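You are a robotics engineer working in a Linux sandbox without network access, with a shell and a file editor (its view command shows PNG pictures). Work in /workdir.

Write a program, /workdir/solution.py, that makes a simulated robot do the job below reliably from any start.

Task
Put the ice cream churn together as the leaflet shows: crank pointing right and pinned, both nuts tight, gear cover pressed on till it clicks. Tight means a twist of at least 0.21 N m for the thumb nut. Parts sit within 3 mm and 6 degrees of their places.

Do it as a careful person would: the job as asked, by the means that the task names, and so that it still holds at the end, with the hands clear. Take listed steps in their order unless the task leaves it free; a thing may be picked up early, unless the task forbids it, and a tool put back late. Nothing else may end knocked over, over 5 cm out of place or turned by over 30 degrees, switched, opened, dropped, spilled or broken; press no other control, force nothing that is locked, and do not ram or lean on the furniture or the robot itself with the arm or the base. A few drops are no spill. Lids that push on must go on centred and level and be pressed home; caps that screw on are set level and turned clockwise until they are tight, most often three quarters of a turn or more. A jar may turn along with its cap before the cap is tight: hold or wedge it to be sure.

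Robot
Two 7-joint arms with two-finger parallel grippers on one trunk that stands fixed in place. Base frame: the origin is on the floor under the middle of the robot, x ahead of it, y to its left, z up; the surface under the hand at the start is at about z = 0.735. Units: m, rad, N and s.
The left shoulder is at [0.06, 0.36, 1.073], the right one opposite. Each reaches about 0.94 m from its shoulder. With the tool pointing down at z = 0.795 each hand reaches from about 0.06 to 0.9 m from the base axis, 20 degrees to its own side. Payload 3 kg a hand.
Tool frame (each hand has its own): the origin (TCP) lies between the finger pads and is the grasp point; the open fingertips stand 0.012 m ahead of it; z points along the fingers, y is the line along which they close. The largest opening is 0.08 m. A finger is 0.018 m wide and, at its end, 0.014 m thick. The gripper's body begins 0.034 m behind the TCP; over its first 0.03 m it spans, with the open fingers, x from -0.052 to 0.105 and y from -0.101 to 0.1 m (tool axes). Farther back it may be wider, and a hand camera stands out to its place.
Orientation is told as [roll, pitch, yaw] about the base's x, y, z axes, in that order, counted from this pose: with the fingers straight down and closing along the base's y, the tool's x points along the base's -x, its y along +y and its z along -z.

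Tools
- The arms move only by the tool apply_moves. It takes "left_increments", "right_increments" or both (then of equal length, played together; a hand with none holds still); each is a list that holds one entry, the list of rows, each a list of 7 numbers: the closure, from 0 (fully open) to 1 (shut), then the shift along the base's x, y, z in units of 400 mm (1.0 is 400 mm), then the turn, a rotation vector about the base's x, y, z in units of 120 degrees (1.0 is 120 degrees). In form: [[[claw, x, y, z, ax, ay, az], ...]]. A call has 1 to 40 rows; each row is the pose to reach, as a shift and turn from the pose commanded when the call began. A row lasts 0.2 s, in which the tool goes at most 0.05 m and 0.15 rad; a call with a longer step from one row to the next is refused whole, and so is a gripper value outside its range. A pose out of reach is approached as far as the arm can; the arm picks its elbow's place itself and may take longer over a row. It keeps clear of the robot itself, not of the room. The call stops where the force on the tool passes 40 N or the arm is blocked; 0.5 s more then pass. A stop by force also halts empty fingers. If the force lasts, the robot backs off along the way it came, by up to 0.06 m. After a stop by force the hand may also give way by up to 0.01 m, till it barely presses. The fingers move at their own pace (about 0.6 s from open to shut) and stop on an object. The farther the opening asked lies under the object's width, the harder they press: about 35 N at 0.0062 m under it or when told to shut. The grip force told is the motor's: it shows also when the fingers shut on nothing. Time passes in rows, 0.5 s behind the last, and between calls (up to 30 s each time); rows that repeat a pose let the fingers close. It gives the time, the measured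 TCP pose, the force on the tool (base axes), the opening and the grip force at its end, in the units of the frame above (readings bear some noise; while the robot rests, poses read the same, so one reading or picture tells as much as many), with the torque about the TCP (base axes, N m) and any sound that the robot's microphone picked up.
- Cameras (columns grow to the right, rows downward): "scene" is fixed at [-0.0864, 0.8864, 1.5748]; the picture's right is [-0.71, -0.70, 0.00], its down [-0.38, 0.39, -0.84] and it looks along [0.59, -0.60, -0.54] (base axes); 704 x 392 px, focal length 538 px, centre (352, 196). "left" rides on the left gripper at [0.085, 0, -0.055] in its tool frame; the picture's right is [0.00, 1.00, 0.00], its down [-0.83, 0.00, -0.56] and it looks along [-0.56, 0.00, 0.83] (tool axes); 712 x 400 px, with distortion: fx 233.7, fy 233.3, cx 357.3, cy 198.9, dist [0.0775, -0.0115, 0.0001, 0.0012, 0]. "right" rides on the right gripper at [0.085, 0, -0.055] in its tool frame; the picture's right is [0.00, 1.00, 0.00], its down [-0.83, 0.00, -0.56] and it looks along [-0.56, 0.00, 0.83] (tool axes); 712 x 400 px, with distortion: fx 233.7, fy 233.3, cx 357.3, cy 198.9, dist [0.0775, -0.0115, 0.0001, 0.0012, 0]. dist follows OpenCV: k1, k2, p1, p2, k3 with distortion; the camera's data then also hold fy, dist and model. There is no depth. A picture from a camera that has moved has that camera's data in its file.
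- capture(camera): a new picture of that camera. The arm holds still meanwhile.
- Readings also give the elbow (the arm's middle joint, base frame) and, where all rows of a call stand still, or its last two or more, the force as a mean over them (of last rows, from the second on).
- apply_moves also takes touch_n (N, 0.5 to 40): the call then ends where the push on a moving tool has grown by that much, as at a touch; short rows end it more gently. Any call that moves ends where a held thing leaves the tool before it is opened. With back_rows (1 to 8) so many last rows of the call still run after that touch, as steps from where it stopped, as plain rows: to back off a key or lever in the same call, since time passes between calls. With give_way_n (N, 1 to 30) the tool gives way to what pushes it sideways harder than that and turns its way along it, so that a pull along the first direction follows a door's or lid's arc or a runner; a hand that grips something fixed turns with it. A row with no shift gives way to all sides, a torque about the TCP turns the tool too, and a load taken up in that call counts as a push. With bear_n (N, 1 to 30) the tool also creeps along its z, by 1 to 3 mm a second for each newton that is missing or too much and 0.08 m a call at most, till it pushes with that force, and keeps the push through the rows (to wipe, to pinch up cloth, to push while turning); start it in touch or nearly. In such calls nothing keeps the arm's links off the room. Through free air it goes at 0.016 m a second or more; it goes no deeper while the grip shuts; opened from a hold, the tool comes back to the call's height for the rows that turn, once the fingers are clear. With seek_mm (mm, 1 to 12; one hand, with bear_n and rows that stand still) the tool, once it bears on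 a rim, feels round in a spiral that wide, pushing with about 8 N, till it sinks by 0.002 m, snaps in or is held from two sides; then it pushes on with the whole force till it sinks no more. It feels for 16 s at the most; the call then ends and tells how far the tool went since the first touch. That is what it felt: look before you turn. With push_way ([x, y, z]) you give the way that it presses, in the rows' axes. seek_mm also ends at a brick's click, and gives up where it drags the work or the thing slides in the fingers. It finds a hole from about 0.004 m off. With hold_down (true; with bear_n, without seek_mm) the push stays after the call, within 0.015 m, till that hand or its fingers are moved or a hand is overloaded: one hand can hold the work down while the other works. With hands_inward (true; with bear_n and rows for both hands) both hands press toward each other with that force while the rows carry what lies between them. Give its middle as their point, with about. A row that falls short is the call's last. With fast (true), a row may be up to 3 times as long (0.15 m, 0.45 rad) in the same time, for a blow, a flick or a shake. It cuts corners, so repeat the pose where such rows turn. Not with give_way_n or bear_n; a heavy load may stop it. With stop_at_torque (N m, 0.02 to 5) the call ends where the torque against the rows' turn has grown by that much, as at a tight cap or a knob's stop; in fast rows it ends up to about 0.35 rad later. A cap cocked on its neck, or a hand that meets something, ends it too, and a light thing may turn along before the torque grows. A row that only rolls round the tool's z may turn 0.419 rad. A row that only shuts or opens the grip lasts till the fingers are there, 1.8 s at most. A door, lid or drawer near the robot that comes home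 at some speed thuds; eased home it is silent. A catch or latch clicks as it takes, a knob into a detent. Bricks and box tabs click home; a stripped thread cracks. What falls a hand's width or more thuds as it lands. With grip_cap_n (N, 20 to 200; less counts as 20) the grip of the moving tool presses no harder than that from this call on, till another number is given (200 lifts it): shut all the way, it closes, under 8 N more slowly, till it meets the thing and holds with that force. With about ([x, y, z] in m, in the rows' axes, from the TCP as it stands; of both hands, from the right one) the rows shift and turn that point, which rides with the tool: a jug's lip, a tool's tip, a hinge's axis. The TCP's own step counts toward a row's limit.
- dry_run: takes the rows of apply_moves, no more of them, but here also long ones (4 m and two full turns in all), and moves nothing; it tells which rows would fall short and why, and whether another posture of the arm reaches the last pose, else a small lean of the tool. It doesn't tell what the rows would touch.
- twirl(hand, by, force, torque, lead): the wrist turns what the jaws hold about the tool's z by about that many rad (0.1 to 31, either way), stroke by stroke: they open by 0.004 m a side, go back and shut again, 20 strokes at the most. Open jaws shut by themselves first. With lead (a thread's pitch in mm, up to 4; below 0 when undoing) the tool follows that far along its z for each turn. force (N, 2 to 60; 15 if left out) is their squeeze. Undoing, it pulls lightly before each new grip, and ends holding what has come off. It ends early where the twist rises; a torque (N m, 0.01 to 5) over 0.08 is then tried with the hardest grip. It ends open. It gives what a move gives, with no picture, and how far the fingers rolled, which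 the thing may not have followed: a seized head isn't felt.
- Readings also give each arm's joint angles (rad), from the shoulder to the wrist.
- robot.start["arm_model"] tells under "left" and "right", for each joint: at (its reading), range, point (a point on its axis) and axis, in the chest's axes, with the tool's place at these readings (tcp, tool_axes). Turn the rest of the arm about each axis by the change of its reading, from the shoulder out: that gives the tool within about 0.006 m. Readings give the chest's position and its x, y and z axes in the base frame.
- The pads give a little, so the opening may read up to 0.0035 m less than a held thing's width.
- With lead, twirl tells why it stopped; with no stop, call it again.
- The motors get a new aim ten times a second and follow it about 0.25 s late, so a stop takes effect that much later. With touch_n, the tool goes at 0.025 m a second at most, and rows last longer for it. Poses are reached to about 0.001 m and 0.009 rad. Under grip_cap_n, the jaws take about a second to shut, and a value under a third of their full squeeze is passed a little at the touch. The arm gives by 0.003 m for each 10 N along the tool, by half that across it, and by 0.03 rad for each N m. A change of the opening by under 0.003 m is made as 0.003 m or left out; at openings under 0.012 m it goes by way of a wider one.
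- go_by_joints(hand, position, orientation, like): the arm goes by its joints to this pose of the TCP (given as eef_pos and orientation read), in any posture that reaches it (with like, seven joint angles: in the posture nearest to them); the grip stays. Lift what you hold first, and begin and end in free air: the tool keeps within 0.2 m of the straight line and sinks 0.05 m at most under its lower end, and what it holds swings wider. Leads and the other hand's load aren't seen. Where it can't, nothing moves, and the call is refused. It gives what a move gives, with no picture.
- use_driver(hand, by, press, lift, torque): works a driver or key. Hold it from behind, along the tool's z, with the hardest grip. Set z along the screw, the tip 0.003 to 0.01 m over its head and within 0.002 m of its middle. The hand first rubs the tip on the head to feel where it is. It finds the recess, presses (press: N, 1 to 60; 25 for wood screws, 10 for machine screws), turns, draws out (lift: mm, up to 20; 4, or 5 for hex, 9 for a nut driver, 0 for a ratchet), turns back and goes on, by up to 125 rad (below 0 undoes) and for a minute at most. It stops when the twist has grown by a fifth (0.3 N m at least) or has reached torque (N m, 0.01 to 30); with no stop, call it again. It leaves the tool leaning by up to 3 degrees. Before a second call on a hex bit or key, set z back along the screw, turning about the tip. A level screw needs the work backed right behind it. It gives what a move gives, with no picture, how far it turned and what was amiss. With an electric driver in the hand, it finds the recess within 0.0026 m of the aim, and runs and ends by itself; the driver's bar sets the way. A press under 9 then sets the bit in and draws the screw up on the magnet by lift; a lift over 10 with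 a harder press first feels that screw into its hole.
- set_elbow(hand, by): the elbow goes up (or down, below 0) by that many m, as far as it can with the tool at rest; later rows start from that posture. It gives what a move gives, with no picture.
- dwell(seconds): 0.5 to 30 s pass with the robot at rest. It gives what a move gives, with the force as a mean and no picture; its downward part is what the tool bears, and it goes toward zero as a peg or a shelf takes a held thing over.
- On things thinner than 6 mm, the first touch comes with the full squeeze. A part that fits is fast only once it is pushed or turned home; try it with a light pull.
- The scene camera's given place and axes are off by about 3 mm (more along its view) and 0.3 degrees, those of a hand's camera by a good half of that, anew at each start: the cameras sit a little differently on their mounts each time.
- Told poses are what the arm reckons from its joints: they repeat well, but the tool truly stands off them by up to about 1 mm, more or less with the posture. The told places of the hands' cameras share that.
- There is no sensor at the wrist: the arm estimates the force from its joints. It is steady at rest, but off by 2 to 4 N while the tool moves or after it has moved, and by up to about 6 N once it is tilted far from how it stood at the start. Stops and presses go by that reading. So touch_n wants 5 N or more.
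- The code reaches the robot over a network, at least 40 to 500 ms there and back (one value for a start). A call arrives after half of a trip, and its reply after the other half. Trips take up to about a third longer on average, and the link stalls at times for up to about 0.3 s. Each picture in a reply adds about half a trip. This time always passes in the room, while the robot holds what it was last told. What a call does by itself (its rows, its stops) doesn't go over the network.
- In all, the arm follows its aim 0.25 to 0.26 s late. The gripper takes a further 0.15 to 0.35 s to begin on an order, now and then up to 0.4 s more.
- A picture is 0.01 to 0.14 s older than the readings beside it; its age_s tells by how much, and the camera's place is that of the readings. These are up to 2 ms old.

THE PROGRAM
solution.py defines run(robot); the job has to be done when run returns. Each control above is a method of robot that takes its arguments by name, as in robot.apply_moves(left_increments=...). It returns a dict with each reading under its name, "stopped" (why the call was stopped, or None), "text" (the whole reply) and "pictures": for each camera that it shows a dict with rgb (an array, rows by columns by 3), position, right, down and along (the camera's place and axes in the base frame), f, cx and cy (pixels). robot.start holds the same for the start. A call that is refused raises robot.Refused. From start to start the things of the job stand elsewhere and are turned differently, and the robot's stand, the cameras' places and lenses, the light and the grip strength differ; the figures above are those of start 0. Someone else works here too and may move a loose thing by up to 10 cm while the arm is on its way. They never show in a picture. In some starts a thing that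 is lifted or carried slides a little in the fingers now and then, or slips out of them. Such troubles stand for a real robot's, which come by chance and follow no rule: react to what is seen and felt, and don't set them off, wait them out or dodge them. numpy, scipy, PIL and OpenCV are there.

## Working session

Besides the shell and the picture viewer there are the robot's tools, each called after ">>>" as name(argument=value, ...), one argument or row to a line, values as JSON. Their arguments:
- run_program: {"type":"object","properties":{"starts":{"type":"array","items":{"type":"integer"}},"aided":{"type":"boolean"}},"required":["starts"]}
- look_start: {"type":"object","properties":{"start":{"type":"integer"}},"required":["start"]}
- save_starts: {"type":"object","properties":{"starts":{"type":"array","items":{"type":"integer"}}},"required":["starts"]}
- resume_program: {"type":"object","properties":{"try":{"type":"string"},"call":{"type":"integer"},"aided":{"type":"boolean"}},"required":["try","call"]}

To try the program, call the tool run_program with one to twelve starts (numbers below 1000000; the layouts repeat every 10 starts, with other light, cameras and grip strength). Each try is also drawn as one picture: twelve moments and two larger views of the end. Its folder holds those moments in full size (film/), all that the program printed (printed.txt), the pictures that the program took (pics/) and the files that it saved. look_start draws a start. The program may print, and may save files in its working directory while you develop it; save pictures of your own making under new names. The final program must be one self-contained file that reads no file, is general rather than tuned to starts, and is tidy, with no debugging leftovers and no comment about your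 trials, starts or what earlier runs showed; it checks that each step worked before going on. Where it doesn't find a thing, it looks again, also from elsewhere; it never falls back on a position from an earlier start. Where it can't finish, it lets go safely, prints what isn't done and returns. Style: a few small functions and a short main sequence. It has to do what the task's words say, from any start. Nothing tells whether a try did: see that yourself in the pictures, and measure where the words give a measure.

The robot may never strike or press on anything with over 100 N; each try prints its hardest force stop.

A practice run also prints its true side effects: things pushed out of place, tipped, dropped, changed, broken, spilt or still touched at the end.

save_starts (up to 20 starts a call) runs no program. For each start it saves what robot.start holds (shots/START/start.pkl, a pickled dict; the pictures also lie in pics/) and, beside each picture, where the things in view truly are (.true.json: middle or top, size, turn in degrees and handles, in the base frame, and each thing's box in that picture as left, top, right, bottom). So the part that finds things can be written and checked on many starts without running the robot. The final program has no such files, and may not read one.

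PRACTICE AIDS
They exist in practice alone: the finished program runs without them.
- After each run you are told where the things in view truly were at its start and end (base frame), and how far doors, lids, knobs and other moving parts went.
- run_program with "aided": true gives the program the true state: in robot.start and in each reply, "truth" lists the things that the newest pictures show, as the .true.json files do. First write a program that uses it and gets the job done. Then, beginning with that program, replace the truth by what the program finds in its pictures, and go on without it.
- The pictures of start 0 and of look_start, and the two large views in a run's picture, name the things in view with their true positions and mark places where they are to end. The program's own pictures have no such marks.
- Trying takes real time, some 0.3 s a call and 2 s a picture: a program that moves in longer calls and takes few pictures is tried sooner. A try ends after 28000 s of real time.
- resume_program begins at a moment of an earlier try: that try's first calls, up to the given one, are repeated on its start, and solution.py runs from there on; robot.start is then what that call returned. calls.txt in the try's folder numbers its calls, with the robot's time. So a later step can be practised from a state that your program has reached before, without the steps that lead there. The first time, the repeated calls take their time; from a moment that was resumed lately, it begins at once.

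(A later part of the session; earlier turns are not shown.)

```bash
cd /workdir && cat src/a_geom.py src/b_see.py
```

```text
"""Puts the ice cream churn together in the order of its leaflet. Units: mm, degrees and N."""
from contextlib import suppress
from dataclasses import dataclass
from functools import cache, cached_property
from itertools import product
from operator import itemgetter

import cv2
import numpy as np
from scipy.ndimage import gaussian_filter1d
from scipy.spatial import cKDTree
from scipy.spatial.transform import Rotation

TABLE, NEAR, FAR, RIGHT, LEFT = 735.0, 515, 1100, -500, 640  # the table's height, and the part of it that is searched
UP = np.array([0.0, 0.0, 1.0])


# ---------------------------------------------------------------- geometry

def pose(x=0.0, y=0.0, z=0.0, yaw=0.0, pitch=0.0, roll=0.0):
    T = np.eye(4)
    T[:3, :3] = Rotation.from_euler('xyz', [roll, pitch, yaw], degrees=True).as_matrix()
    T[:3, 3] = x, y, z
    return T


def inv(T):
    return np.linalg.inv(T)


def moved(T, points):
    return np.asarray(points, float) @ T[:3, :3].T + T[:3, 3]


def unit(v):
    return v / (np.linalg.norm(v, axis=-1, keepdims=True) + 1e-12)


def wrap(angle, period=360):
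    return (angle + period / 2) % period - period / 2


def yaw_of(T):
    return np.degrees(np.arctan2(-T[..., 0, 1], T[..., 1, 1]))


def apart(A, B):
    """The distance and the angle between two poses."""
    return np.linalg.norm(A[:3, 3] - B[:3, 3]), np.degrees(Rotation.from_matrix(A[:3, :3].T @ B[:3, :3]).magnitude())


def line(a, b, step):
    """Points on a segment, each with its direction."""
    a, b = np.array(a, float), np.array(b, float)
    n = max(1, round(np.linalg.norm(b - a) / step))
    return np.c_[a + np.outer((np.arange(n) + 0.5) / n, b - a), np.tile(unit(b - a), (n, 1))]


class Box:
    def __init__(self, colour, x, y, z, at=pose()):
        self.colour, self.at = colour, at
        self.low, self.high = np.array([x, y, z], float).T

    def distance(self, p):
        return np.maximum(self.low - p, p - self.high).max(axis=-1)

    def edges(self, step, eye):
        corners = [np.where([i & 1, i & 2, i & 4], self.high, self.low) for i in range(8)]
        return [line(corners[i], corners[i | bit], step) for i in range(8) for bit in (1, 2, 4) if not i & bit]


class Tube:
    """A tube round z, or its sector within `arc` degrees of x. Two outer radii make it a cone."""

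    def __init__(self, colour, inner, outer, z, at=pose(), arc=180):
        self.colour, self.at, self.arc, self.z = colour, at, np.radians(arc), z
        self.inner, self.outer = inner, np.ones(2) * outer
        self.slope = (self.outer[1] - self.outer[0]) / (z[1] - z[0])
        r = self.outer.max()
        self.low, self.high = np.array([-r, -r, z[0]]), np.array([r, r, z[1]])

    def distance(self, p):
        r, up = np.hypot(p[..., 0], p[..., 1]), p[..., 2] - self.z[0]
        d = np.maximum((r - self.outer[0] - self.slope * up) / np.hypot(1, self.slope),
                       np.maximum(-up, p[..., 2] - self.z[1]))
        if self.inner:
            d = np.maximum(d, self.inner - r)
        if self.arc < np.pi:
            d = np.maximum(d, np.abs(p[..., 1]) * np.cos(self.arc) - p[..., 0] * np.sin(self.arc))
        return d

    def edges(self, step, eye):
        def at(r, a, z):
            return np.stack([r * np.cos(a), r * np.sin(a), z + 0 * a], -1)
        found, ends = [], [-self.arc, self.arc] if self.arc < np.pi else []
        for radii in [self.outer, [self.inner] * 2] if self.inner else [self.outer]:
            n = max(12, round(2 * self.arc * max(radii) / step))
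            a = self.arc * (2 * (np.arange(n) + 0.5) / n - 1)
            found += [np.c_[at(r, a, z), at(1, a + np.pi / 2, 0)] for r, z in zip(radii, self.z)]
            found += [line(at(radii[0], a, self.z[0]), at(radii[1], a, self.z[1]), step) for a in ends]
        found += [line(at(self.inner, a, z), at(r, a, z), step) for a in ends for r, z in zip(self.outer, self.z)]
        grazing = (self.outer[0] + self.slope * (eye[2] - self.z[0])) / (np.hypot(eye[0], eye[1]) + 1e-9)
        for side in (-1, 1) if abs(grazing) < 1 else ():
            a = np.arctan2(eye[1], eye[0]) + side * np.arccos(grazing)
            if np.cos(a) >= np.cos(self.arc):
                outline = line(at(self.outer[0], a, self.z[0]), at(self.outer[1], a, self.z[1]), step)
                found.append(outline * [1, 1, 1, 2, 2, 2])
        return found


class Shape:
    """A union of solids, less those without a colour."""

    def __init__(self, *solids):
        self.solids = [s for s in solids if s.colour]
        self.holes = [s for s in solids if not s.colour]
        corners = np.vstack([moved(s.at, [np.where([i & 1, i & 2, i & 4], s.high, s.low) for i in range(8)])
                             for s in self.solids])
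        self.low, self.high = corners.min(axis=0), corners.max(axis=0)
        self.size = np.linalg.norm(self.high - self.low)
        self.step = np.clip(self.size / 70, 1.2, 3.0)

    @staticmethod
    def distances(solids, p):
        return [s.distance((p - s.at[:3, 3]) @ s.at[:3, :3]) for s in solids]

    def distance(self, p):
        d = np.min(self.distances(self.solids, p), axis=0)
        return np.maximum(d, -np.min(self.distances(self.holes, p), axis=0)) if self.holes else d

    def meets(self, p):
        p = p[((p > self.low - 1) & (p < self.high + 1)).all(axis=1)]
        return len(p) > 0 and self.distance(p).min() < 0.5

    def colours(self, p):
        return np.array([s.colour for s in self.solids])[np.argmin(self.distances(self.solids, p), axis=0)]

    def edges(self, eye):
        """Points and directions of the creases, and of the outlines as seen from `eye`."""
        points, ways = [], []
        for s in self.solids + self.holes:
            e = np.vstack(s.edges(self.step, moved(inv(s.at), eye)))
            points.append(moved(s.at, e[:, :3]))
            ways.append(e[:, 3:] @ s.at[:3, :3].T)
        points, ways = np.vstack(points), np.vstack(ways)
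        outline, ways = np.linalg.norm(ways, axis=1) > 1.5, unit(ways)
        u = unit(np.cross(ways, [0.31, 0.17, 0.93]))
        a = np.arange(16)[:, None, None] * np.pi / 8
        filled = (self.distance(points + 0.6 * (u * np.cos(a) + np.cross(ways, u) * np.sin(a))) < 0).sum(axis=0)
        keep = (filled > 1) & (filled < 15) & (outline | (np.abs(filled - 8) > 1))
        return points[keep], ways[keep]

    def hides(self, points, eye):
        way, t = unit(eye - points), np.full(len(points), 0.7)
        hidden, live = np.zeros(len(points), bool), np.arange(len(points))
        end = np.linalg.norm(eye - points, axis=1)
        for _ in range(45):
            d = self.distance(points[live] + way[live] * t[live, None])
            hidden[live] = d < -0.15
            t[live] += np.maximum(d, 0.8)
            live = live[~hidden[live] & (t[live] < end[live])]
            if not len(live):
                break
        return hidden

    @cache
    def skin(self, step, margin=0.0):
        """Points on the surface, or `margin` off it, and their normals."""
        axes = [np.arange(a - margin - step / 3, b + margin + step, step) for a, b in zip(self.low, self.high)]
        p = np.stack(np.meshgrid(*axes), -1).reshape(-1, 3)
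        p = p[np.abs(self.distance(p) - margin) < 0.7 * step]
        for _ in range(3):
            normal = unit(np.stack([self.distance(p + e) - self.distance(p - e) for e in 0.05 * np.eye(3)], -1))
            p = p - normal * (self.distance(p) - margin)[:, None]
        keep = np.abs(self.distance(p) - margin) < 0.1
        return p[keep], normal[keep]

    @cached_property
    def cloud(self):
        return self.skin(max(1.5, self.size / 200))[0]

    @cached_property
    def middle(self):
        return (self.cloud.min(axis=0) + self.cloud.max(axis=0)) / 2

    def resting(self, pitch, roll):
        """Its pose when it is tipped by these angles and lies on the origin."""
        tip = pose(pitch=pitch, roll=roll)
        points = moved(tip, self.cloud)
        low, high = points.min(axis=0), points.max(axis=0)
        return pose(*-(low + high)[:2] / 2, -low[2]) @ tip


# ---------------------------------------------------------------- pictures

# Red over green, blue over green and green, as logarithms and relative to the table; then their spreads.
COLOURS = {
    'table': ((0.00, 0.00, -0.15), (0.04, 0.04, 0.6)), 'paper': ((0.19, 0.14, 0.2), (0.05, 0.05, 0.3)),
    'cream': ((0.14, 0.10, -0.1), (0.05, 0.05, 0.5)), 'white': ((0.15, 0.19, 0.1), (0.05, 0.05, 0.4)),
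    'steel': ((0.14, 0.17, -0.5), (0.06, 0.06, 0.6)), 'black': ((0.16, 0.19, -0.95), (0.06, 0.06, 0.42)),
    'red': ((1.05, 0.10, -0.8), (0.25, 0.12, 0.8)), 'brown': ((0.45, -0.05, -0.7), (0.12, 0.10, 0.6)),
    'wood': ((0.50, -0.32, -0.7), (0.13, 0.17, 0.7)), 'brass': ((0.30, -0.42, -0.2), (0.10, 0.25, 0.6)),
    'blue': ((-0.40, 0.43, -0.3), (0.12, 0.09, 0.7))}


def tints(rgb):
    red, green, blue = np.moveaxis(np.log(rgb + 8), -1, 0)
    return np.stack([red - green, blue - green, green], -1)


class View:
    """A picture with its camera's pose; `fix` corrects the camera's seat on the hand, `green` is the table's tint."""

    def __init__(self, picture, fix=pose(), green=0, screens=()):
        self.image, self.green = picture['rgb'].astype(np.float32), green
        u, _, vt = np.linalg.svd(np.array([picture['right'], picture['down'], picture['along']]).T)
        told = pose(*1000 * np.array(picture['position']))
        told[:3, :3] = u @ vt
        self.pose, self.screens = told @ fix, list(screens)
        self.eye = self.pose[:3, 3]
        self.focal = np.array([picture['f'], picture.get('fy', picture['f'])])
        self.centre = np.array([picture['cx'], picture['cy']]) - 0.5
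        self.dist = picture.get('dist', np.zeros(5))

    def project(self, points):
        q = (points - self.eye) @ self.pose[:3, :3]
        x, y = (np.clip(q[..., i] / np.maximum(q[..., 2], 1), -1.7, 1.7) for i in (0, 1))
        k1, k2, p1, p2, k3 = self.dist
        r2 = x * x + y * y
        gain = 1 + r2 * (k1 + r2 * (k2 + r2 * k3))
        return self.centre + self.focal * np.stack([x * gain + 2 * p1 * x * y + p2 * (r2 + 2 * x * x),
                                                    y * gain + 2 * p2 * x * y + p1 * (r2 + 2 * y * y)], -1)

    def inside(self, uv, margin=4):
        return ((uv > margin) & (uv < np.array(self.image.shape[1::-1]) - 1 - margin)).all(axis=-1)

    def sees(self, points, things):
        """Which of the points are in the picture, and behind none of the (shape, pose) pairs."""
        seen = self.inside(self.project(points))
        for shape, T in [*self.screens, *things]:
            eye, p = moved(inv(T), self.eye), moved(inv(T), points)
            middle, way = (shape.low + shape.high) / 2, unit(p - eye)
            near = np.linalg.norm(np.cross(middle - eye, way), axis=1) < np.linalg.norm(shape.high - middle)
            if (seen & near).any():
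                seen[seen & near] = ~shape.hides(p[seen & near], eye)
        return seen

    def pixels(self, points):
        """Rows and columns; what is outside the picture lands on its border."""
        uv = self.project(points).round().astype(int)
        return uv[..., 1].clip(0, self.image.shape[0] - 1), uv[..., 0].clip(0, self.image.shape[1] - 1)

    @cached_property
    def likeness(self):
        """For each of the colours, how like it each pixel is, from 0 to 1."""
        seen = tints(cv2.GaussianBlur(self.image, (0, 0), 0.7)) - self.green
        glare = self.image > 249
        pale = glare[..., 1] & ~glare[..., 0]  # too green for the camera to show
        seen[pale] += seen[pale, :2].min(axis=1, keepdims=True).clip(0, 0.15) * [-1, -1, 1]
        misfit = np.array([(((seen - mean) / spread) ** 2).sum(axis=-1) for mean, spread in COLOURS.values()])
        misfit /= 2.8 ** glare.sum(axis=-1)
        likeness = np.exp(0.5 * (misfit.min(axis=0).clip(0, 10) - misfit))
        likeness[1] = cv2.morphologyEx(likeness[1], cv2.MORPH_CLOSE, np.ones((41, 41)))  # paper, with what is printed on it
        return likeness

    def open_pixels(self, things):
        """The pixels that show none of the (shape, pose) pairs."""
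        covered = np.ones(self.image.shape[:2], np.uint8)
        covered[1:-1, 1:-1] = 0
        for shape, T in [*self.screens, *things]:
            for solid in shape.solids:
                rim = moved(T @ solid.at, np.vstack(solid.edges(8, UP))[:, :3])
                if ((rim - self.eye) @ self.pose[:3, 2] > 30).any():
                    cv2.fillConvexPoly(covered, cv2.convexHull(self.project(rim).round().astype(np.int32)), 1)
        return cv2.dilate(covered, np.ones((5, 5))) == 0

    def steps(self, uv, normal, reach):
        """The clearest steps of colour along each normal: their offsets in pixels and weights from 0 to 1."""
        s = np.arange(-reach - 2, reach + 2.1, 0.5)
        along = normal[:, None, ::-1] * [1, -1]
        grids = [(uv[:, None] + s[:, None] * normal[:, None] + t * along).astype(np.float32) for t in (-1.2, 0, 1.2)]
        colour = sum(cv2.remap(self.image, g, None, cv2.INTER_LINEAR, borderMode=cv2.BORDER_REPLICATE) for g in grids) / 3
        slope = 2 * np.linalg.norm(gaussian_filter1d(colour, 1.2, axis=1, order=1), axis=2)
        a, b, c = slope[:, :-2], slope[:, 1:-1], slope[:, 2:]
        contrast = b / (colour[:, 1:-1].mean(axis=2) + 40)
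        weight = np.where((b > a) & (b >= c), contrast ** 2 / (contrast ** 2 + 0.06 ** 2), 0)
        offset = s[1:-1] + 0.25 * (a - c) / np.minimum(a - 2 * b + c, -1e-6)
        best = np.argsort(-weight, axis=1)[:, :2 + reach // 2]
        return np.take_along_axis(offset, best, 1).clip(-99, 99), np.take_along_axis(weight, best, 1)


def nudge(change, frame):
    """The motion that shifts along and turns about the axes of `frame`."""
    step = pose(*change[:3])
    step[:3, :3] = Rotation.from_rotvec(change[3:], degrees=True).as_matrix()
    return frame @ step @ inv(frame)


def measure(view, points, ways, frame, reach):
    """Steps near the projected edges, and how a nudge would move each edge along its normal."""
    uv = view.project(points)
    along = view.project(points + 0.1 * ways) - uv
    normal = unit(along)[:, ::-1] * [1, -1]
    slopes = [((view.project(moved(nudge(e, frame), points)) - uv) * normal).sum(axis=1) / 0.01
              for e in 0.01 * np.eye(6)]
    return (*view.steps(uv, normal, reach), np.stack(slopes, 1))


def match(offset, weight, shift, sigma):
    """For each edge point, the fit of the step that suits a shift best, and its offset."""
    fits = weight * np.exp(-0.5 * ((offset - shift[..., None]) / sigma) ** 2)
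    best = fits.argmax(axis=-1)[..., None]
    return np.take_along_axis(fits, best, -1)[..., 0], np.take_along_axis(offset + 0 * fits, best, -1)[..., 0]


def visible_edges(view, things, others, centre, within):
    """The things' edge points within a distance of `centre` that the view shows, and their directions."""
    points, ways = [], []
    for shape, T in things:
        p, w = shape.edges(moved(inv(T), view.eye))
        points.append(moved(T, p))
        ways.append(w @ T[:3, :3].T)
    points, ways = np.vstack(points), np.vstack(ways)
    keep = np.linalg.norm(points - centre, axis=1) < within
    keep &= np.linalg.norm(np.cross(ways, unit(points - view.eye)), axis=1) > 0.25
    keep[keep] = view.sees(points[keep], [*things, *others])
    return points[keep], ways[keep]


def fit(things, views, frame, spread, others=(), within=999):
    """Fits the edges of (shape, pose) pairs to the views, within `spread` along and about the axes of `frame`.

    Returns the motion that does so, and the share of the edges that the pictures then bear out.
    """
    spread, total, motion, quality = np.array(spread, float), np.zeros(6), pose(), 0.0
    for wide in (True, False):
        placed, found = [(shape, motion @ T) for shape, T in things], []
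        for view in views:
            points, ways = visible_edges(view, placed, others, frame[:3, 3], within)
            if len(points) > 5:
                found.append(measure(view, points, ways, frame, 16 if wide else 4))
        if not found:
            return motion, 0.0
        offset, weight, slopes = (np.concatenate(x) for x in zip(*found))
        slopes, starts = slopes * spread, [np.zeros(6)]
        if wide:
            tries = np.random.default_rng(0).normal(size=(1200, 6)) * np.linspace(0, 1.3, 1200)[:, None]
            few = slice(None, None, 1 + len(offset) // 250)
            scores = match(offset[few], weight[few], tries @ slopes[few].T, 1.6)[0].sum(axis=1)
            starts = tries[np.argsort(-scores)[:8]] * (spread > 0)
        quality = -1
        for start in starts:
            for sigma in (2, 2, 1.5, 1.5, 1.2, 1, 1, 0.8, 0.8, 0.8) if wide else (1,) * 3 + (0.8,) * 8:
                fits, target = match(offset, weight, slopes @ start, sigma)
                start = np.linalg.solve(slopes.T * fits @ slopes + 4 * np.eye(6), slopes.T * fits @ target - 4 * total)
            if fits.mean() > quality:
                quality, change = fits.mean(), start
        motion, total = nudge(change * spread, frame) @ motion, total + change
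    return motion, quality


def spin(yaws):
    return Rotation.from_rotvec(yaws[:, None] * UP, degrees=True)


@cache
class Figure:
    """A shape as it lies on the table, tipped by two angles: points on it, and a ring of points round it."""
    ways = np.array([pose(yaw=a, pitch=b)[:3, 2] for b in (8, 22, 36, 50, 65) for a in range(0, 360, 30)])

    def __init__(self, shape, period, pitch, roll):
        rng, tip = np.random.default_rng(0), pose(pitch=pitch, roll=roll)
        skin, normals = shape.skin(max(1.5, shape.size / 200))
        self.period, self.rest = period if pitch % 180 == 0 else 360, shape.resting(pitch, roll)
        points, normals, names = moved(self.rest, skin), moved(tip, normals), shape.colours(skin)
        self.radius = np.ptp(points[:, :2], axis=0).max() / 2

        ring = rng.uniform(points.min(axis=0) - 9, points.max(axis=0) + 9, (20000, 3)) * [1, 1, 0]
        footprint = cKDTree(points[:, :2])
        gap, nearest = footprint.query(ring[:, :2], distance_upper_bound=9)
        keep = np.flatnonzero(np.abs(gap - 4 - self.radius / 60) < 1.2)[:60]
        self.ring, self.outward = ring[keep], unit((ring[keep] - points[nearest[keep]]) * [1, 1, 0])
        beside = [points[i, 2] for i in footprint.query_ball_point(self.ring[:, :2], gap[keep] + 3)]
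        self.ring[:, 2], self.rise = [z.min() for z in beside], np.outer([np.ptp(z) for z in beside], UP)

        telling = np.where(names == 'mirror', normals[:, 2] > 0.6, normals[:, 2] > -0.9)
        colours = np.array([list(COLOURS).index(name.replace('mirror', 'steel')) for name in names])
        odds = telling * (1 + 2 * normals[:, 2].clip(0)) / np.sqrt(np.bincount(colours, telling)[colours] + 1)
        pick = rng.choice(len(points), 200, p=odds / odds.sum())
        self.points, self.colours, self.main = points[pick], colours[pick], np.bincount(colours, telling).argmax()
        shown = np.array([(normals[pick] @ way).clip(0) * ~shape.hides(skin[pick], 1e3 * way @ tip[:3, :3]) for way in self.ways])
        shown /= 1 + 2 * normals[pick, 2].clip(0)
        self.shares = shown / (shown.sum(axis=1, keepdims=True) + 0.02 * shown.sum(axis=1).max())

    def at(self, place):
        return pose(*place[:2], TABLE, place[2]) @ self.rest

    def place(self, T):
        T = T @ inv(self.rest)
        return np.array([*T[:2, 3], yaw_of(T)])

    def score(self, places, views, masks):
        """For rows of x, y and yaw: how well the open pixels suit the figure (1 at best), and how many views of it they make."""
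        turns, origins = spin(places[:, 2]), np.c_[places[:, :2], np.full(len(places), TABLE)]
        points, ring = (origins[:, None] + p @ turns.inv().as_matrix() for p in (self.points, self.ring))
        sums = np.zeros((4, len(places)))
        for view, mask in zip(views, masks):
            eye = turns.inv().apply(view.eye - origins)
            behind = ((eye[:, None] - self.ring) * self.outward).sum(axis=-1, keepdims=True) < 0
            on, off = view.pixels(points), view.pixels(ring + behind * self.rise)
            shown = self.shares[((eye - self.points.mean(axis=0)) @ self.ways.T).argmax(axis=1)] * mask[on]
            clear = mask[off] / len(self.ring)
            terms = shown * view.likeness[(self.colours, *on)], shown, clear * (view.likeness[0][off] - view.likeness[self.main][off]), clear
            sums += np.array([t.sum(axis=1) for t in terms]) * (400 / np.linalg.norm(eye, axis=1).clip(400)) ** 2
        alike, shown, bare, clear = sums
        return alike / (shown + 0.2) + 0.5 * (bare / (clear + 0.2) - 1), shown

    def search(self, views, masks, low, high):
        """The likeliest places between two rows of x, y and yaw, the best first."""
        rng, points = np.random.default_rng(0), self.points[self.colours == self.main]
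        spots = np.mgrid[low[0]:high[0]:4, low[1]:high[1]:4, 0:1].reshape(3, -1).T + (TABLE + points[:, 2].mean()) * UP
        seen = [(mask[view.pixels(spots)], view.likeness[self.main][view.pixels(spots)]) for view, mask in zip(views, masks)]
        odds = (sum(shown * alike for shown, alike in seen) / sum((shown for shown, _ in seen), 0.5)) ** 3 + 1e-9
        yaws = rng.uniform(low[2], high[2], 3000)
        tries = rng.choice(spots, 3000, p=odds / odds.sum()) - spin(yaws).apply(rng.choice(points, 3000))
        tries, scale = np.c_[tries[:, :2], yaws], np.array([self.radius, self.radius, 57])
        for wobble in (0.25, 0.18, 0.12, 0.08, 0.05, 0.03, 0):
            tries = tries.clip(low, high)
            tries, best = tries[np.argsort(-self.score(tries, views, masks)[0])], []
            while len(tries) and len(best) < 8 + 100 * wobble:
                best.append(tries[0])
                tries = tries[np.linalg.norm(wrap(tries - tries[0], np.array([1e4, 1e4, self.period or 1])) / scale, axis=1) > 0.5]
            tries = np.vstack([best, *(best + wobble * scale * rng.normal(size=(24, len(best), 3)))])
        return np.array(best)
```

```bash
cd /workdir && cat src/c_parts.py src/d_arm.py
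```

```text
# ---------------------------------------------------------------- parts
# A part's axes are those of the finished churn: x away from the robot, y to the left.

TUB = Shape(
    Tube('wood', 78.2, 85.7, (0, 117)), Tube('wood', 0, 78.3, (0, 14)), Tube('mirror', 41.6, 44.3, (0, 26)),
    *[Box('mirror', (45.4, 79), (-1.5, 1.5), (0, 83), pose(yaw=a)) for a in (61, 119, -61, -119)],
    *[Box('red', (-25.7, 25.7), (81.3, 109), (120, 128), pose(yaw=a)) for a in (0, 180)],
    *[Tube('mirror', 0, 4, (127.9, 148.3), pose(y=y)) for y in (-97, 97)])
CAN = Shape(Tube('mirror', 37, 37.7, (0, 98)), Tube('steel', 35.6, 37.1, (0, 98)), Tube('steel', 0, 35.7, (0, 3)))
DASHER = Shape(
    Tube('mirror', 0, 4.8, (0, 111)), Box('mirror', (-3.5, 3.5), (-3.5, 3.5), (110.9, 126)),
    *[Box('cream', (-33.5, 33.5), (-2.2, 2.2), z, pose(yaw=a)) for a in (0, 90) for z in ((0, 8), (36, 43), (68, 75))],
    *[Box('cream', (26, 33.5), (-2.2, 2.2), (0, 75), pose(yaw=a)) for a in (0, 90, 180, 270)])
LID = Shape(Tube('white', 5.9, 41.5, (0, 10.7)), Tube('white', 5.9, 12.9, (10.6, 22)))
PACK = Shape(Tube('blue', 47.6, 74, (0, 90.5), pose(-61), arc=55), Tube('white', 0, 11.3, (90.4, 109.5)))
FRAME = Shape(
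    Box('red', (-16, 16), (-84.1, 84.1), (0, 8)), Box('red', (-69, 46.5), (-10.6, 10.6), (0, 19)),
    *[Box('red', (-26, 26), (84, 110.8), (0, 8), pose(yaw=a)) for a in (0, 180)],
    Tube('red', 0, 22.8, (0, 20.5)), Tube(None, 0, 18.8, (8, 20.6)),
    Box('steel', (-106, -68.9), (-6, 6), (7, 19)), Tube(None, 0, 2.7, (6.9, 19.1), pose(-96.3)),
    *[Tube(None, 0, r, (-0.1, 8.1), pose(y=y)) for y, r in ((97, 4.5), (-97, 4.5), (0, 5.8))])
NUT = Shape(Tube('brass', 4.5, 13, (5, 18)), Tube('brass', 4.5, 8, (0, 5.1)))
GEAR = Shape(
    Tube('brass', 0, 15, (0, 7.7)), Tube('brass', 0, 9, (7.6, 26)), Box(None, (-3.9, 3.9), (-3.9, 3.9), (-0.1, 26.1)),
    *[Box('brass', (-17.5, 17.5), (-1, 1), (0, 7.7), pose(yaw=22.5 * i + 3)) for i in range(8)])
COVER = Shape(Tube('black', 0, 19, (0, 4.1)), Tube('black', 0, 22.6, (4, 23)), Tube('black', 0, (22.6, 21.2), (23, 24.5)))
CRANK = Shape(
    Tube('red', 0, 12.4, (-16, 0), pose(pitch=90)), Box(None, (-16.1, 0.1), (-6.5, 6.5), (-6.5, 6.5)),
    Box('red', (-12.5, -4.5), (-70, -10), (-6.5, 6.5)),
    *[Tube('brown', 0, r, x, pose(y=-70, pitch=90))
      for r, x in ((12, (-60, -25)), ((12, 8.6), (-25, -14.5)), (8.6, (-14.5, -2)))])
PIN = Shape(Tube('mirror', 0, (0.8, 2), (0, 4.5)), Tube('mirror', 0, 2, (4.4, 20.4)), Tube('brass', 0, 7, (20.3, 35.8)))
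HOLDER = Shape(Tube('brown', 0, 17, (0, 4)), Tube('brown', 0, 10.8, (3.9, 19.6)))
LEAFLET = Shape(Box('paper', (0, 2), (-210, 210), (0, 297), pose(pitch=27)))
HAND = Shape(
    Box('hand', (-22, 22), (-102, 102), (34, 110)), Box('hand', (-32, 32), (-102, 102), (55, 110)),
    Box('hand', (-112, -72), (-16, 16), (44, 86)), Box('hand', (-85, -20), (-10, 10), (65, 100)),
    Box('hand', (30, 54), (-18, 18), (44, 83)), Tube('hand', 0, 48, (110, 200)), Box('hand', (-40, 40), (-90, 90), (110, 170)))


@cache
def fingers(opening):
    return Shape(*[Box('hand', (-wide, wide), (opening / 2, opening / 2 + thick), z, pose(yaw=a)) for a in (0, 180)
                   for wide, thick, z in ((9.5, 14, (-12, 0)), (11, 17, (0, 12)), (11, 23, (12, 24)), (11, 29, (24, 40)))])


class PadOutlines:
    """The edges of the open pads that stand out best in the hand's camera."""
    low, high = np.zeros(3), np.ones(3)
    corners = np.array([[-6.05, 43.26, -11.94], [-7.21, 50.39, -11.09], [-9.46, 49.04, 4.66], [8.91, 48.39, 5.28],
                        [10.13, 43.12, 4.5]])

    def edges(self, eye):
        e = np.vstack([line(0.9 * a + 0.1 * b, 0.1 * a + 0.9 * b, 0.7)
                       for c in (self.corners, self.corners * [1, -1, 1]) for a, b in zip(c, c[1:])])
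        return e[:, :3], e[:, 3:]

    def hides(self, points, eye):
        return np.zeros(len(points), bool)


UPRIGHT, SIDE, OVER = (0, 0), (90, 0), (180, 0)  # ways to lie on the table, as pitch and roll


@dataclass(eq=False)
class Part:
    name: str
    shape: Shape
    period: int = 360         # the turn after which it is the same again; 0 for round parts
    parent: 'Part' = None     # what it goes onto
    seat: np.ndarray = None   # where it comes to rest there
    entry: tuple = ()         # the shift from that place to where it stands free
    catch: float = 0          # once it is this near to its seat, nothing can hold it up
    pinches: tuple = ()       # where it can be held: a pose with y from pad to pad, the width there, and a cost
    rests: tuple = (UPRIGHT,)  # the ways in which it can lie
    sway: tuple = ()          # one of these ways, and a tilt from which it drops into it
    sag: float = 0            # the roll at which it hangs on its seat
    base: object = None       # the part or the arm that carries it
    local: np.ndarray = None  # its pose there, or in the room
    figure: Figure = None     # how it lies on the table
    lost: bool = True
    tumbled: bool = False     # whether it may lie in another way than it did

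    @property
    def pose(self):
        return self.base.pose @ self.local if self.base else self.local

    @pose.setter
    def pose(self, T):
        self.local = inv(self.base.pose) @ T if self.base else T

    @property
    def body(self):
        return self.shape, self.pose

    @property
    def middle(self):
        return moved(self.pose, self.shape.middle)

    @property
    def mounted(self):
        return isinstance(self.base, Part)

    @property
    def droop(self):
        """How far below the TCP it would hang if it swung between the pads that hold it."""
        return np.linalg.norm(moved(self.local, self.shape.cloud)[:, ::2], axis=1).max()

    def target(self, off=0.0):
        """Its seat in the room, or a pose so far out along the way to it."""
        return self.parent.pose @ self.seat @ pose(*off * unit(np.array(self.entry)))

    def short(self):
        """How far it still is from its seat along that way."""
        return (inv(self.target()) @ self.pose)[:3, 3] @ unit(np.array(self.entry))

    def hand_to(self, base):
        T, self.base = self.pose, base
        self.pose = T

    def lose(self):
        self.hand_to(None)
        self.lost = self.tumbled = True

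    def settle(self):
        """Takes the part to rest on its seat, but for the play that it has there."""
        off = pose() if self.lost else inv(self.target()) @ self.pose
        self.base, self.lost = self.parent, False
        self.local = self.seat @ pose(*off[:2, 3], 0, wrap(yaw_of(off), self.period) if self.period else 0, 0, self.sag)

    def turns(self):
        return np.array([pose(yaw=a) for a in range(0, 360, self.period or 15)])


def across(z, width, yaws=(0,), cost=0.0, x=0.0, y=0.0):
    return [(pose(x, y, z, yaw), width, cost) for yaw in yaws]


def churn():
    """The parts in the order of the leaflet."""
    any_way, all_round = (UPRIGHT, SIDE, OVER), range(0, 180, 15)
    tub = Part('tub', TUB, 180)
    can = Part('can', CAN, 0, tub, pose(z=14), (0, 0, 104), 8,
               across(85, 76) + across(50, 76, cost=2) + across(13, 76, cost=6), (UPRIGHT, SIDE))
    dasher = Part('dasher', DASHER, 90, can, pose(z=4), (0, 0, 96), 20,
                  across(117, 9) + across(99, 10, all_round[1:6], 2) + across(30, 50, [45], 8, 15, 15),
                  (UPRIGHT, (-45, 90)))
    lid = Part('lid', LID, 0, can, pose(z=91), (0, 0, 41), 4.5, across(16, 26))
    packs = [Part('pack', PACK, 360, tub, pose(yaw=a) @ pose(61, 0, 14), (0, 0, 104), 9, across(101, 22.5, all_round),
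                  (UPRIGHT, SIDE, (-90, 0))) for a in (0, 180)]
    frame = Part('frame', FRAME, 360, tub, pose(z=128), (0, 0, 21), 0.9,
                 across(11, 21, x=-37) + across(11, 21, cost=2, x=-58) + across(13, 12, cost=8, x=-82)
                 + across(11, 32, [90], 8, y=42) + across(11, 32, [90], 8, y=-42))
    nuts = [Part('nut', NUT, 0, frame, pose(0, y, 15.5), (0, 0, 6), 3, across(12, 27) + across(8, 27, cost=2),
                 (*any_way, (45, 0)), (SIDE, 18)) for y in (97, -97)]
    gear = Part('gear', GEAR, 90, frame, pose(z=8), (0, 0, 13), 5,
                across(18.5, 17.5, all_round[:6]) + across(4, 35, cost=4), (UPRIGHT, (115, 0), OVER), (UPRIGHT, 43))
    cover = Part('cover', COVER, 0, frame, pose(z=16.5), (0, 0, 18), 7, across(15, 45) + across(10, 45, cost=2),
                 any_way, (SIDE, 12))
    crank = Part('crank', CRANK, 360, frame, pose(-70, 0, 13), (-39, 0, 0), 4,
                 across(0, 9, [90], 0, -8.5, -27) + across(0, 24, [0], 2, -50, -70), any_way, sag=4)
    pin = Part('pin', PIN, 0, frame, pose(-96.3, 0, -0.5), (0, 0, 21), 10, across(28.5, 14), (SIDE, OVER), (SIDE, 24))
    return [tub, can, dasher, lid, *packs, frame, *nuts, gear, cover, crank, pin]


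# ---------------------------------------------------------------- arms

CAMERA = pose(-85, 0, 55, 90, 0, 145.77)  # where it is meant to sit on the hand
GIVE = np.array([0.2, 0.2, 0.65])         # how far the tool stays behind the arm's aim, for each N on it


def above(H, height):
    """The pose from which the hand comes down to this one with no sideways sweep of its fingers."""
    return pose(*height * unit(UP - H[2, 1] * H[:3, 1])) @ H


class Setback(Exception):
    """A step went wrong and may be tried again."""


class Arm:
    """One arm. A hand's pose has its origin at the TCP, z up the fingers and the camera toward -x."""

    def __init__(self, robot, side):
        self.robot, self.side, self.sign = robot, side, 1 if side == 'left' else -1
        self.shoulder, self.home = np.array([60, 360 * self.sign, 1073]), pose(470, 400 * self.sign, 1060)
        self.opening, self.bias, self.heard = 80, np.zeros(3), False
        self.read(robot.start)
        self.calibrate(robot.start['pictures'][side])

    def read(self, reply):
        position, angles, width, self.joints, self.force = (np.array(reply[f'{self.side}_{name}']) for name in (
            'eef_pos', 'orientation', 'gripper_width', 'joint angles', 'ft_force'))
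        self.pose = pose(*1000 * position + self.bias, *np.degrees(angles[::-1]))
        self.reply, self.width, self.wrist = reply, 1000 * width, np.degrees(self.joints[6])
        self.heard |= 'heard' in reply

    def locate(self, picture):
        """Takes the hand's pose from that of its camera; in free air the arm's aim is there too."""
        H = View(picture).pose @ inv(CAMERA)
        self.bias += H[:3, 3] - self.pose[:3, 3]
        self.pose = self.aim = H

    def calibrate(self, picture):
        """Finds how the camera truly sits from the outlines of the open finger pads, and how it shows the table."""
        self.locate(picture)
        view, H = View(picture), self.pose
        guesses = [H @ pose(d, 0, -d) @ inv(H) for d in (0, 3, -3)]
        fits = [(g, *fit([(PadOutlines(), g @ H)], [view], H, (1.5, 1.5, 1.5, 0, 0, 0))) for g in guesses]
        guess, motion, _ = max(fits, key=lambda f: f[2])
        self.fix = inv(view.pose) @ inv(motion @ guess) @ view.pose
        table = np.array(list(product(range(540, 900, 6), range(-400, 500, 6), [TABLE])))
        pixels = view.image[view.pixels(table[view.inside(view.project(table))])]
        seen = tints(pixels)
        usual = np.median(seen, axis=0)
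        bare = (np.abs(seen - usual)[:, :2].max(axis=1) < 0.13) & (pixels.max(axis=1) < 245)  # no things, no glare
        self.green = np.r_[np.median(seen[bare, :2], axis=0), usual[2] - 0.05]

    def look(self):
        picture = self.robot.capture(camera=self.side)['pictures'][self.side]
        self.locate(picture)
        return View(picture, self.fix, self.green, [(fingers(round(self.width) - 2), self.pose @ pose(z=-1))])

    # -------- reach

    def bearing(self, H):
        away = H[..., :2, 3] - self.shoulder[:2]
        return np.degrees(np.arctan2(away[..., 1], away[..., 0]))

    def slack(self, H):
        """How much farther the arm could stretch at these poses."""
        x, y, z = np.einsum('...ji,...j->i...', H[..., :3, :3], self.shoulder - H[..., :3, 3])
        return 719 - np.hypot(z - 207, np.hypot(x, y) - 88)

    def strain(self, H):
        """What it costs to stand at these poses: little in the middle of the arm's ranges, infinite beyond them."""
        turn, slack = wrap(yaw_of(H) - self.bearing(H) + 45 * self.sign), self.slack(H)
        lean, roll = np.degrees([np.arccos(H[..., 2, 2].clip(-1, 1)), np.arcsin(np.abs(H[..., 2, 1]).clip(0, 1))])
        across = -self.sign * (H[..., 1, 3] + 207 * H[..., 1, 2])  # how far the wrist is on the other arm's side
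        beyond = (slack < 7) | (np.abs(turn) > 150 - lean / 2) | (lean > 51) | (roll > 35) | (across > 170)
        cost = np.abs(turn - 45 * self.sign) / 120 + (30 - slack).clip(0) / 12 + (lean + roll) / 32 + across.clip(0) / 100
        return np.where(beyond, np.inf, cost)

    def drawn_in(self, H):
        while self.slack(H) < 2:
            H = pose(*unit(self.shoulder - H[:3, 3])) @ H
        return H

    # -------- moving

    def numbers(self, H, wrist):
        """x, y, z, yaw, pitch and roll; the yaw is counted so that the last joint is within half a turn of `wrist`."""
        roll, pitch, yaw = Rotation.from_matrix(H[:3, :3]).as_euler('xyz', degrees=True)
        middle = self.bearing(H) + wrist * self.sign
        return np.array([*H[:3, 3], middle + wrap(yaw - middle), pitch, roll])

    def path(self, goal, step=35):
        start = self.numbers(self.aim, self.wrist)
        end = self.numbers(goal, self.wrist if apart(self.aim, goal)[1] < 10 else -45)
        count = int(max(np.linalg.norm(end[:3] - start[:3]) / step, np.linalg.norm(end[3:] - start[3:]) / 7)) + 1
        return [pose(*n) for n in np.linspace(start, end, count + 1)[1:]]

    def row(self, H):
        turn = Rotation.from_matrix(H[:3, :3] @ self.aim[:3, :3].T).as_rotvec(degrees=True)
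        return np.r_[1 - self.opening / 80, (H[:3, 3] - self.aim[:3, 3]) / 400, turn / 120].tolist()

    def play(self, path, **options):
        """Runs one call along the poses; tells why it ended early, if it did."""
        try:
            self.read(self.robot.apply_moves(**{self.side + '_increments': [[self.row(H) for H in path]]}, **options))
        except self.robot.Refused as refusal:
            raise Setback(refusal) from None
        stop = self.reply['stopped'] or next((key for key in self.reply if 'out of reach' in key), None)
        self.aim = self.pose if stop else path[-1]
        return stop

    def move(self, goal, step=35, **options):
        """Goes straight to the pose, or as nearly as the arm reaches, by `step` mm a row."""
        path = [self.drawn_in(H) for H in self.path(goal, step)]
        turn = sum(apart(A, B)[1] for A, B in zip(path, path[1:]))
        for piece in np.array_split(path, int(max(len(path) / 39, turn / 140)) + 1):
            stop = self.play(piece, **options)
            if stop:
                return stop

    def go(self, goal, step, **options):
        stop = self.move(goal, step, **options)
        if stop:
            raise Setback(stop)

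    def rise(self, height, step):
        self.go(pose(z=height) @ self.aim, step)

    def lower(self, goal):
        """Comes down the last bit by feel; it may touch just short of the pose."""
        if self.move(goal, 4, touch_n=8) and apart(self.pose, goal)[0] > 3.5:
            raise Setback('the hand has met something')

    def bear(self, way, force, **options):
        """Pushes that way with a force, and keeps it up."""
        if not self.play([self.aim] * 10, bear_n=force, push_way=way.tolist(), **options):
            self.aim = pose(*way * np.clip(-self.force @ way, 0, force) * GIVE) @ self.pose

    def untwist(self):
        """Takes the arm's usual posture, at its home."""
        with suppress(self.robot.Refused):
            self.read(self.robot.go_by_joints(hand=self.side, position=(self.home[:3, 3] / 1000).tolist(),
                                              orientation=[0, 0, 0], like=[0, -0.4, 0, 2.4, 0, 1.1, 0]))
        self.aim = self.pose

    def twirl(self, **options):
        self.read(self.robot.twirl(hand=self.side, **options))
        self.aim, self.opening = self.pose, min(80, self.width)
        return self.reply['stopped'] or ''

    def set_jaws(self, opening):
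        self.opening = min(80, opening)
        self.play([self.aim])
```

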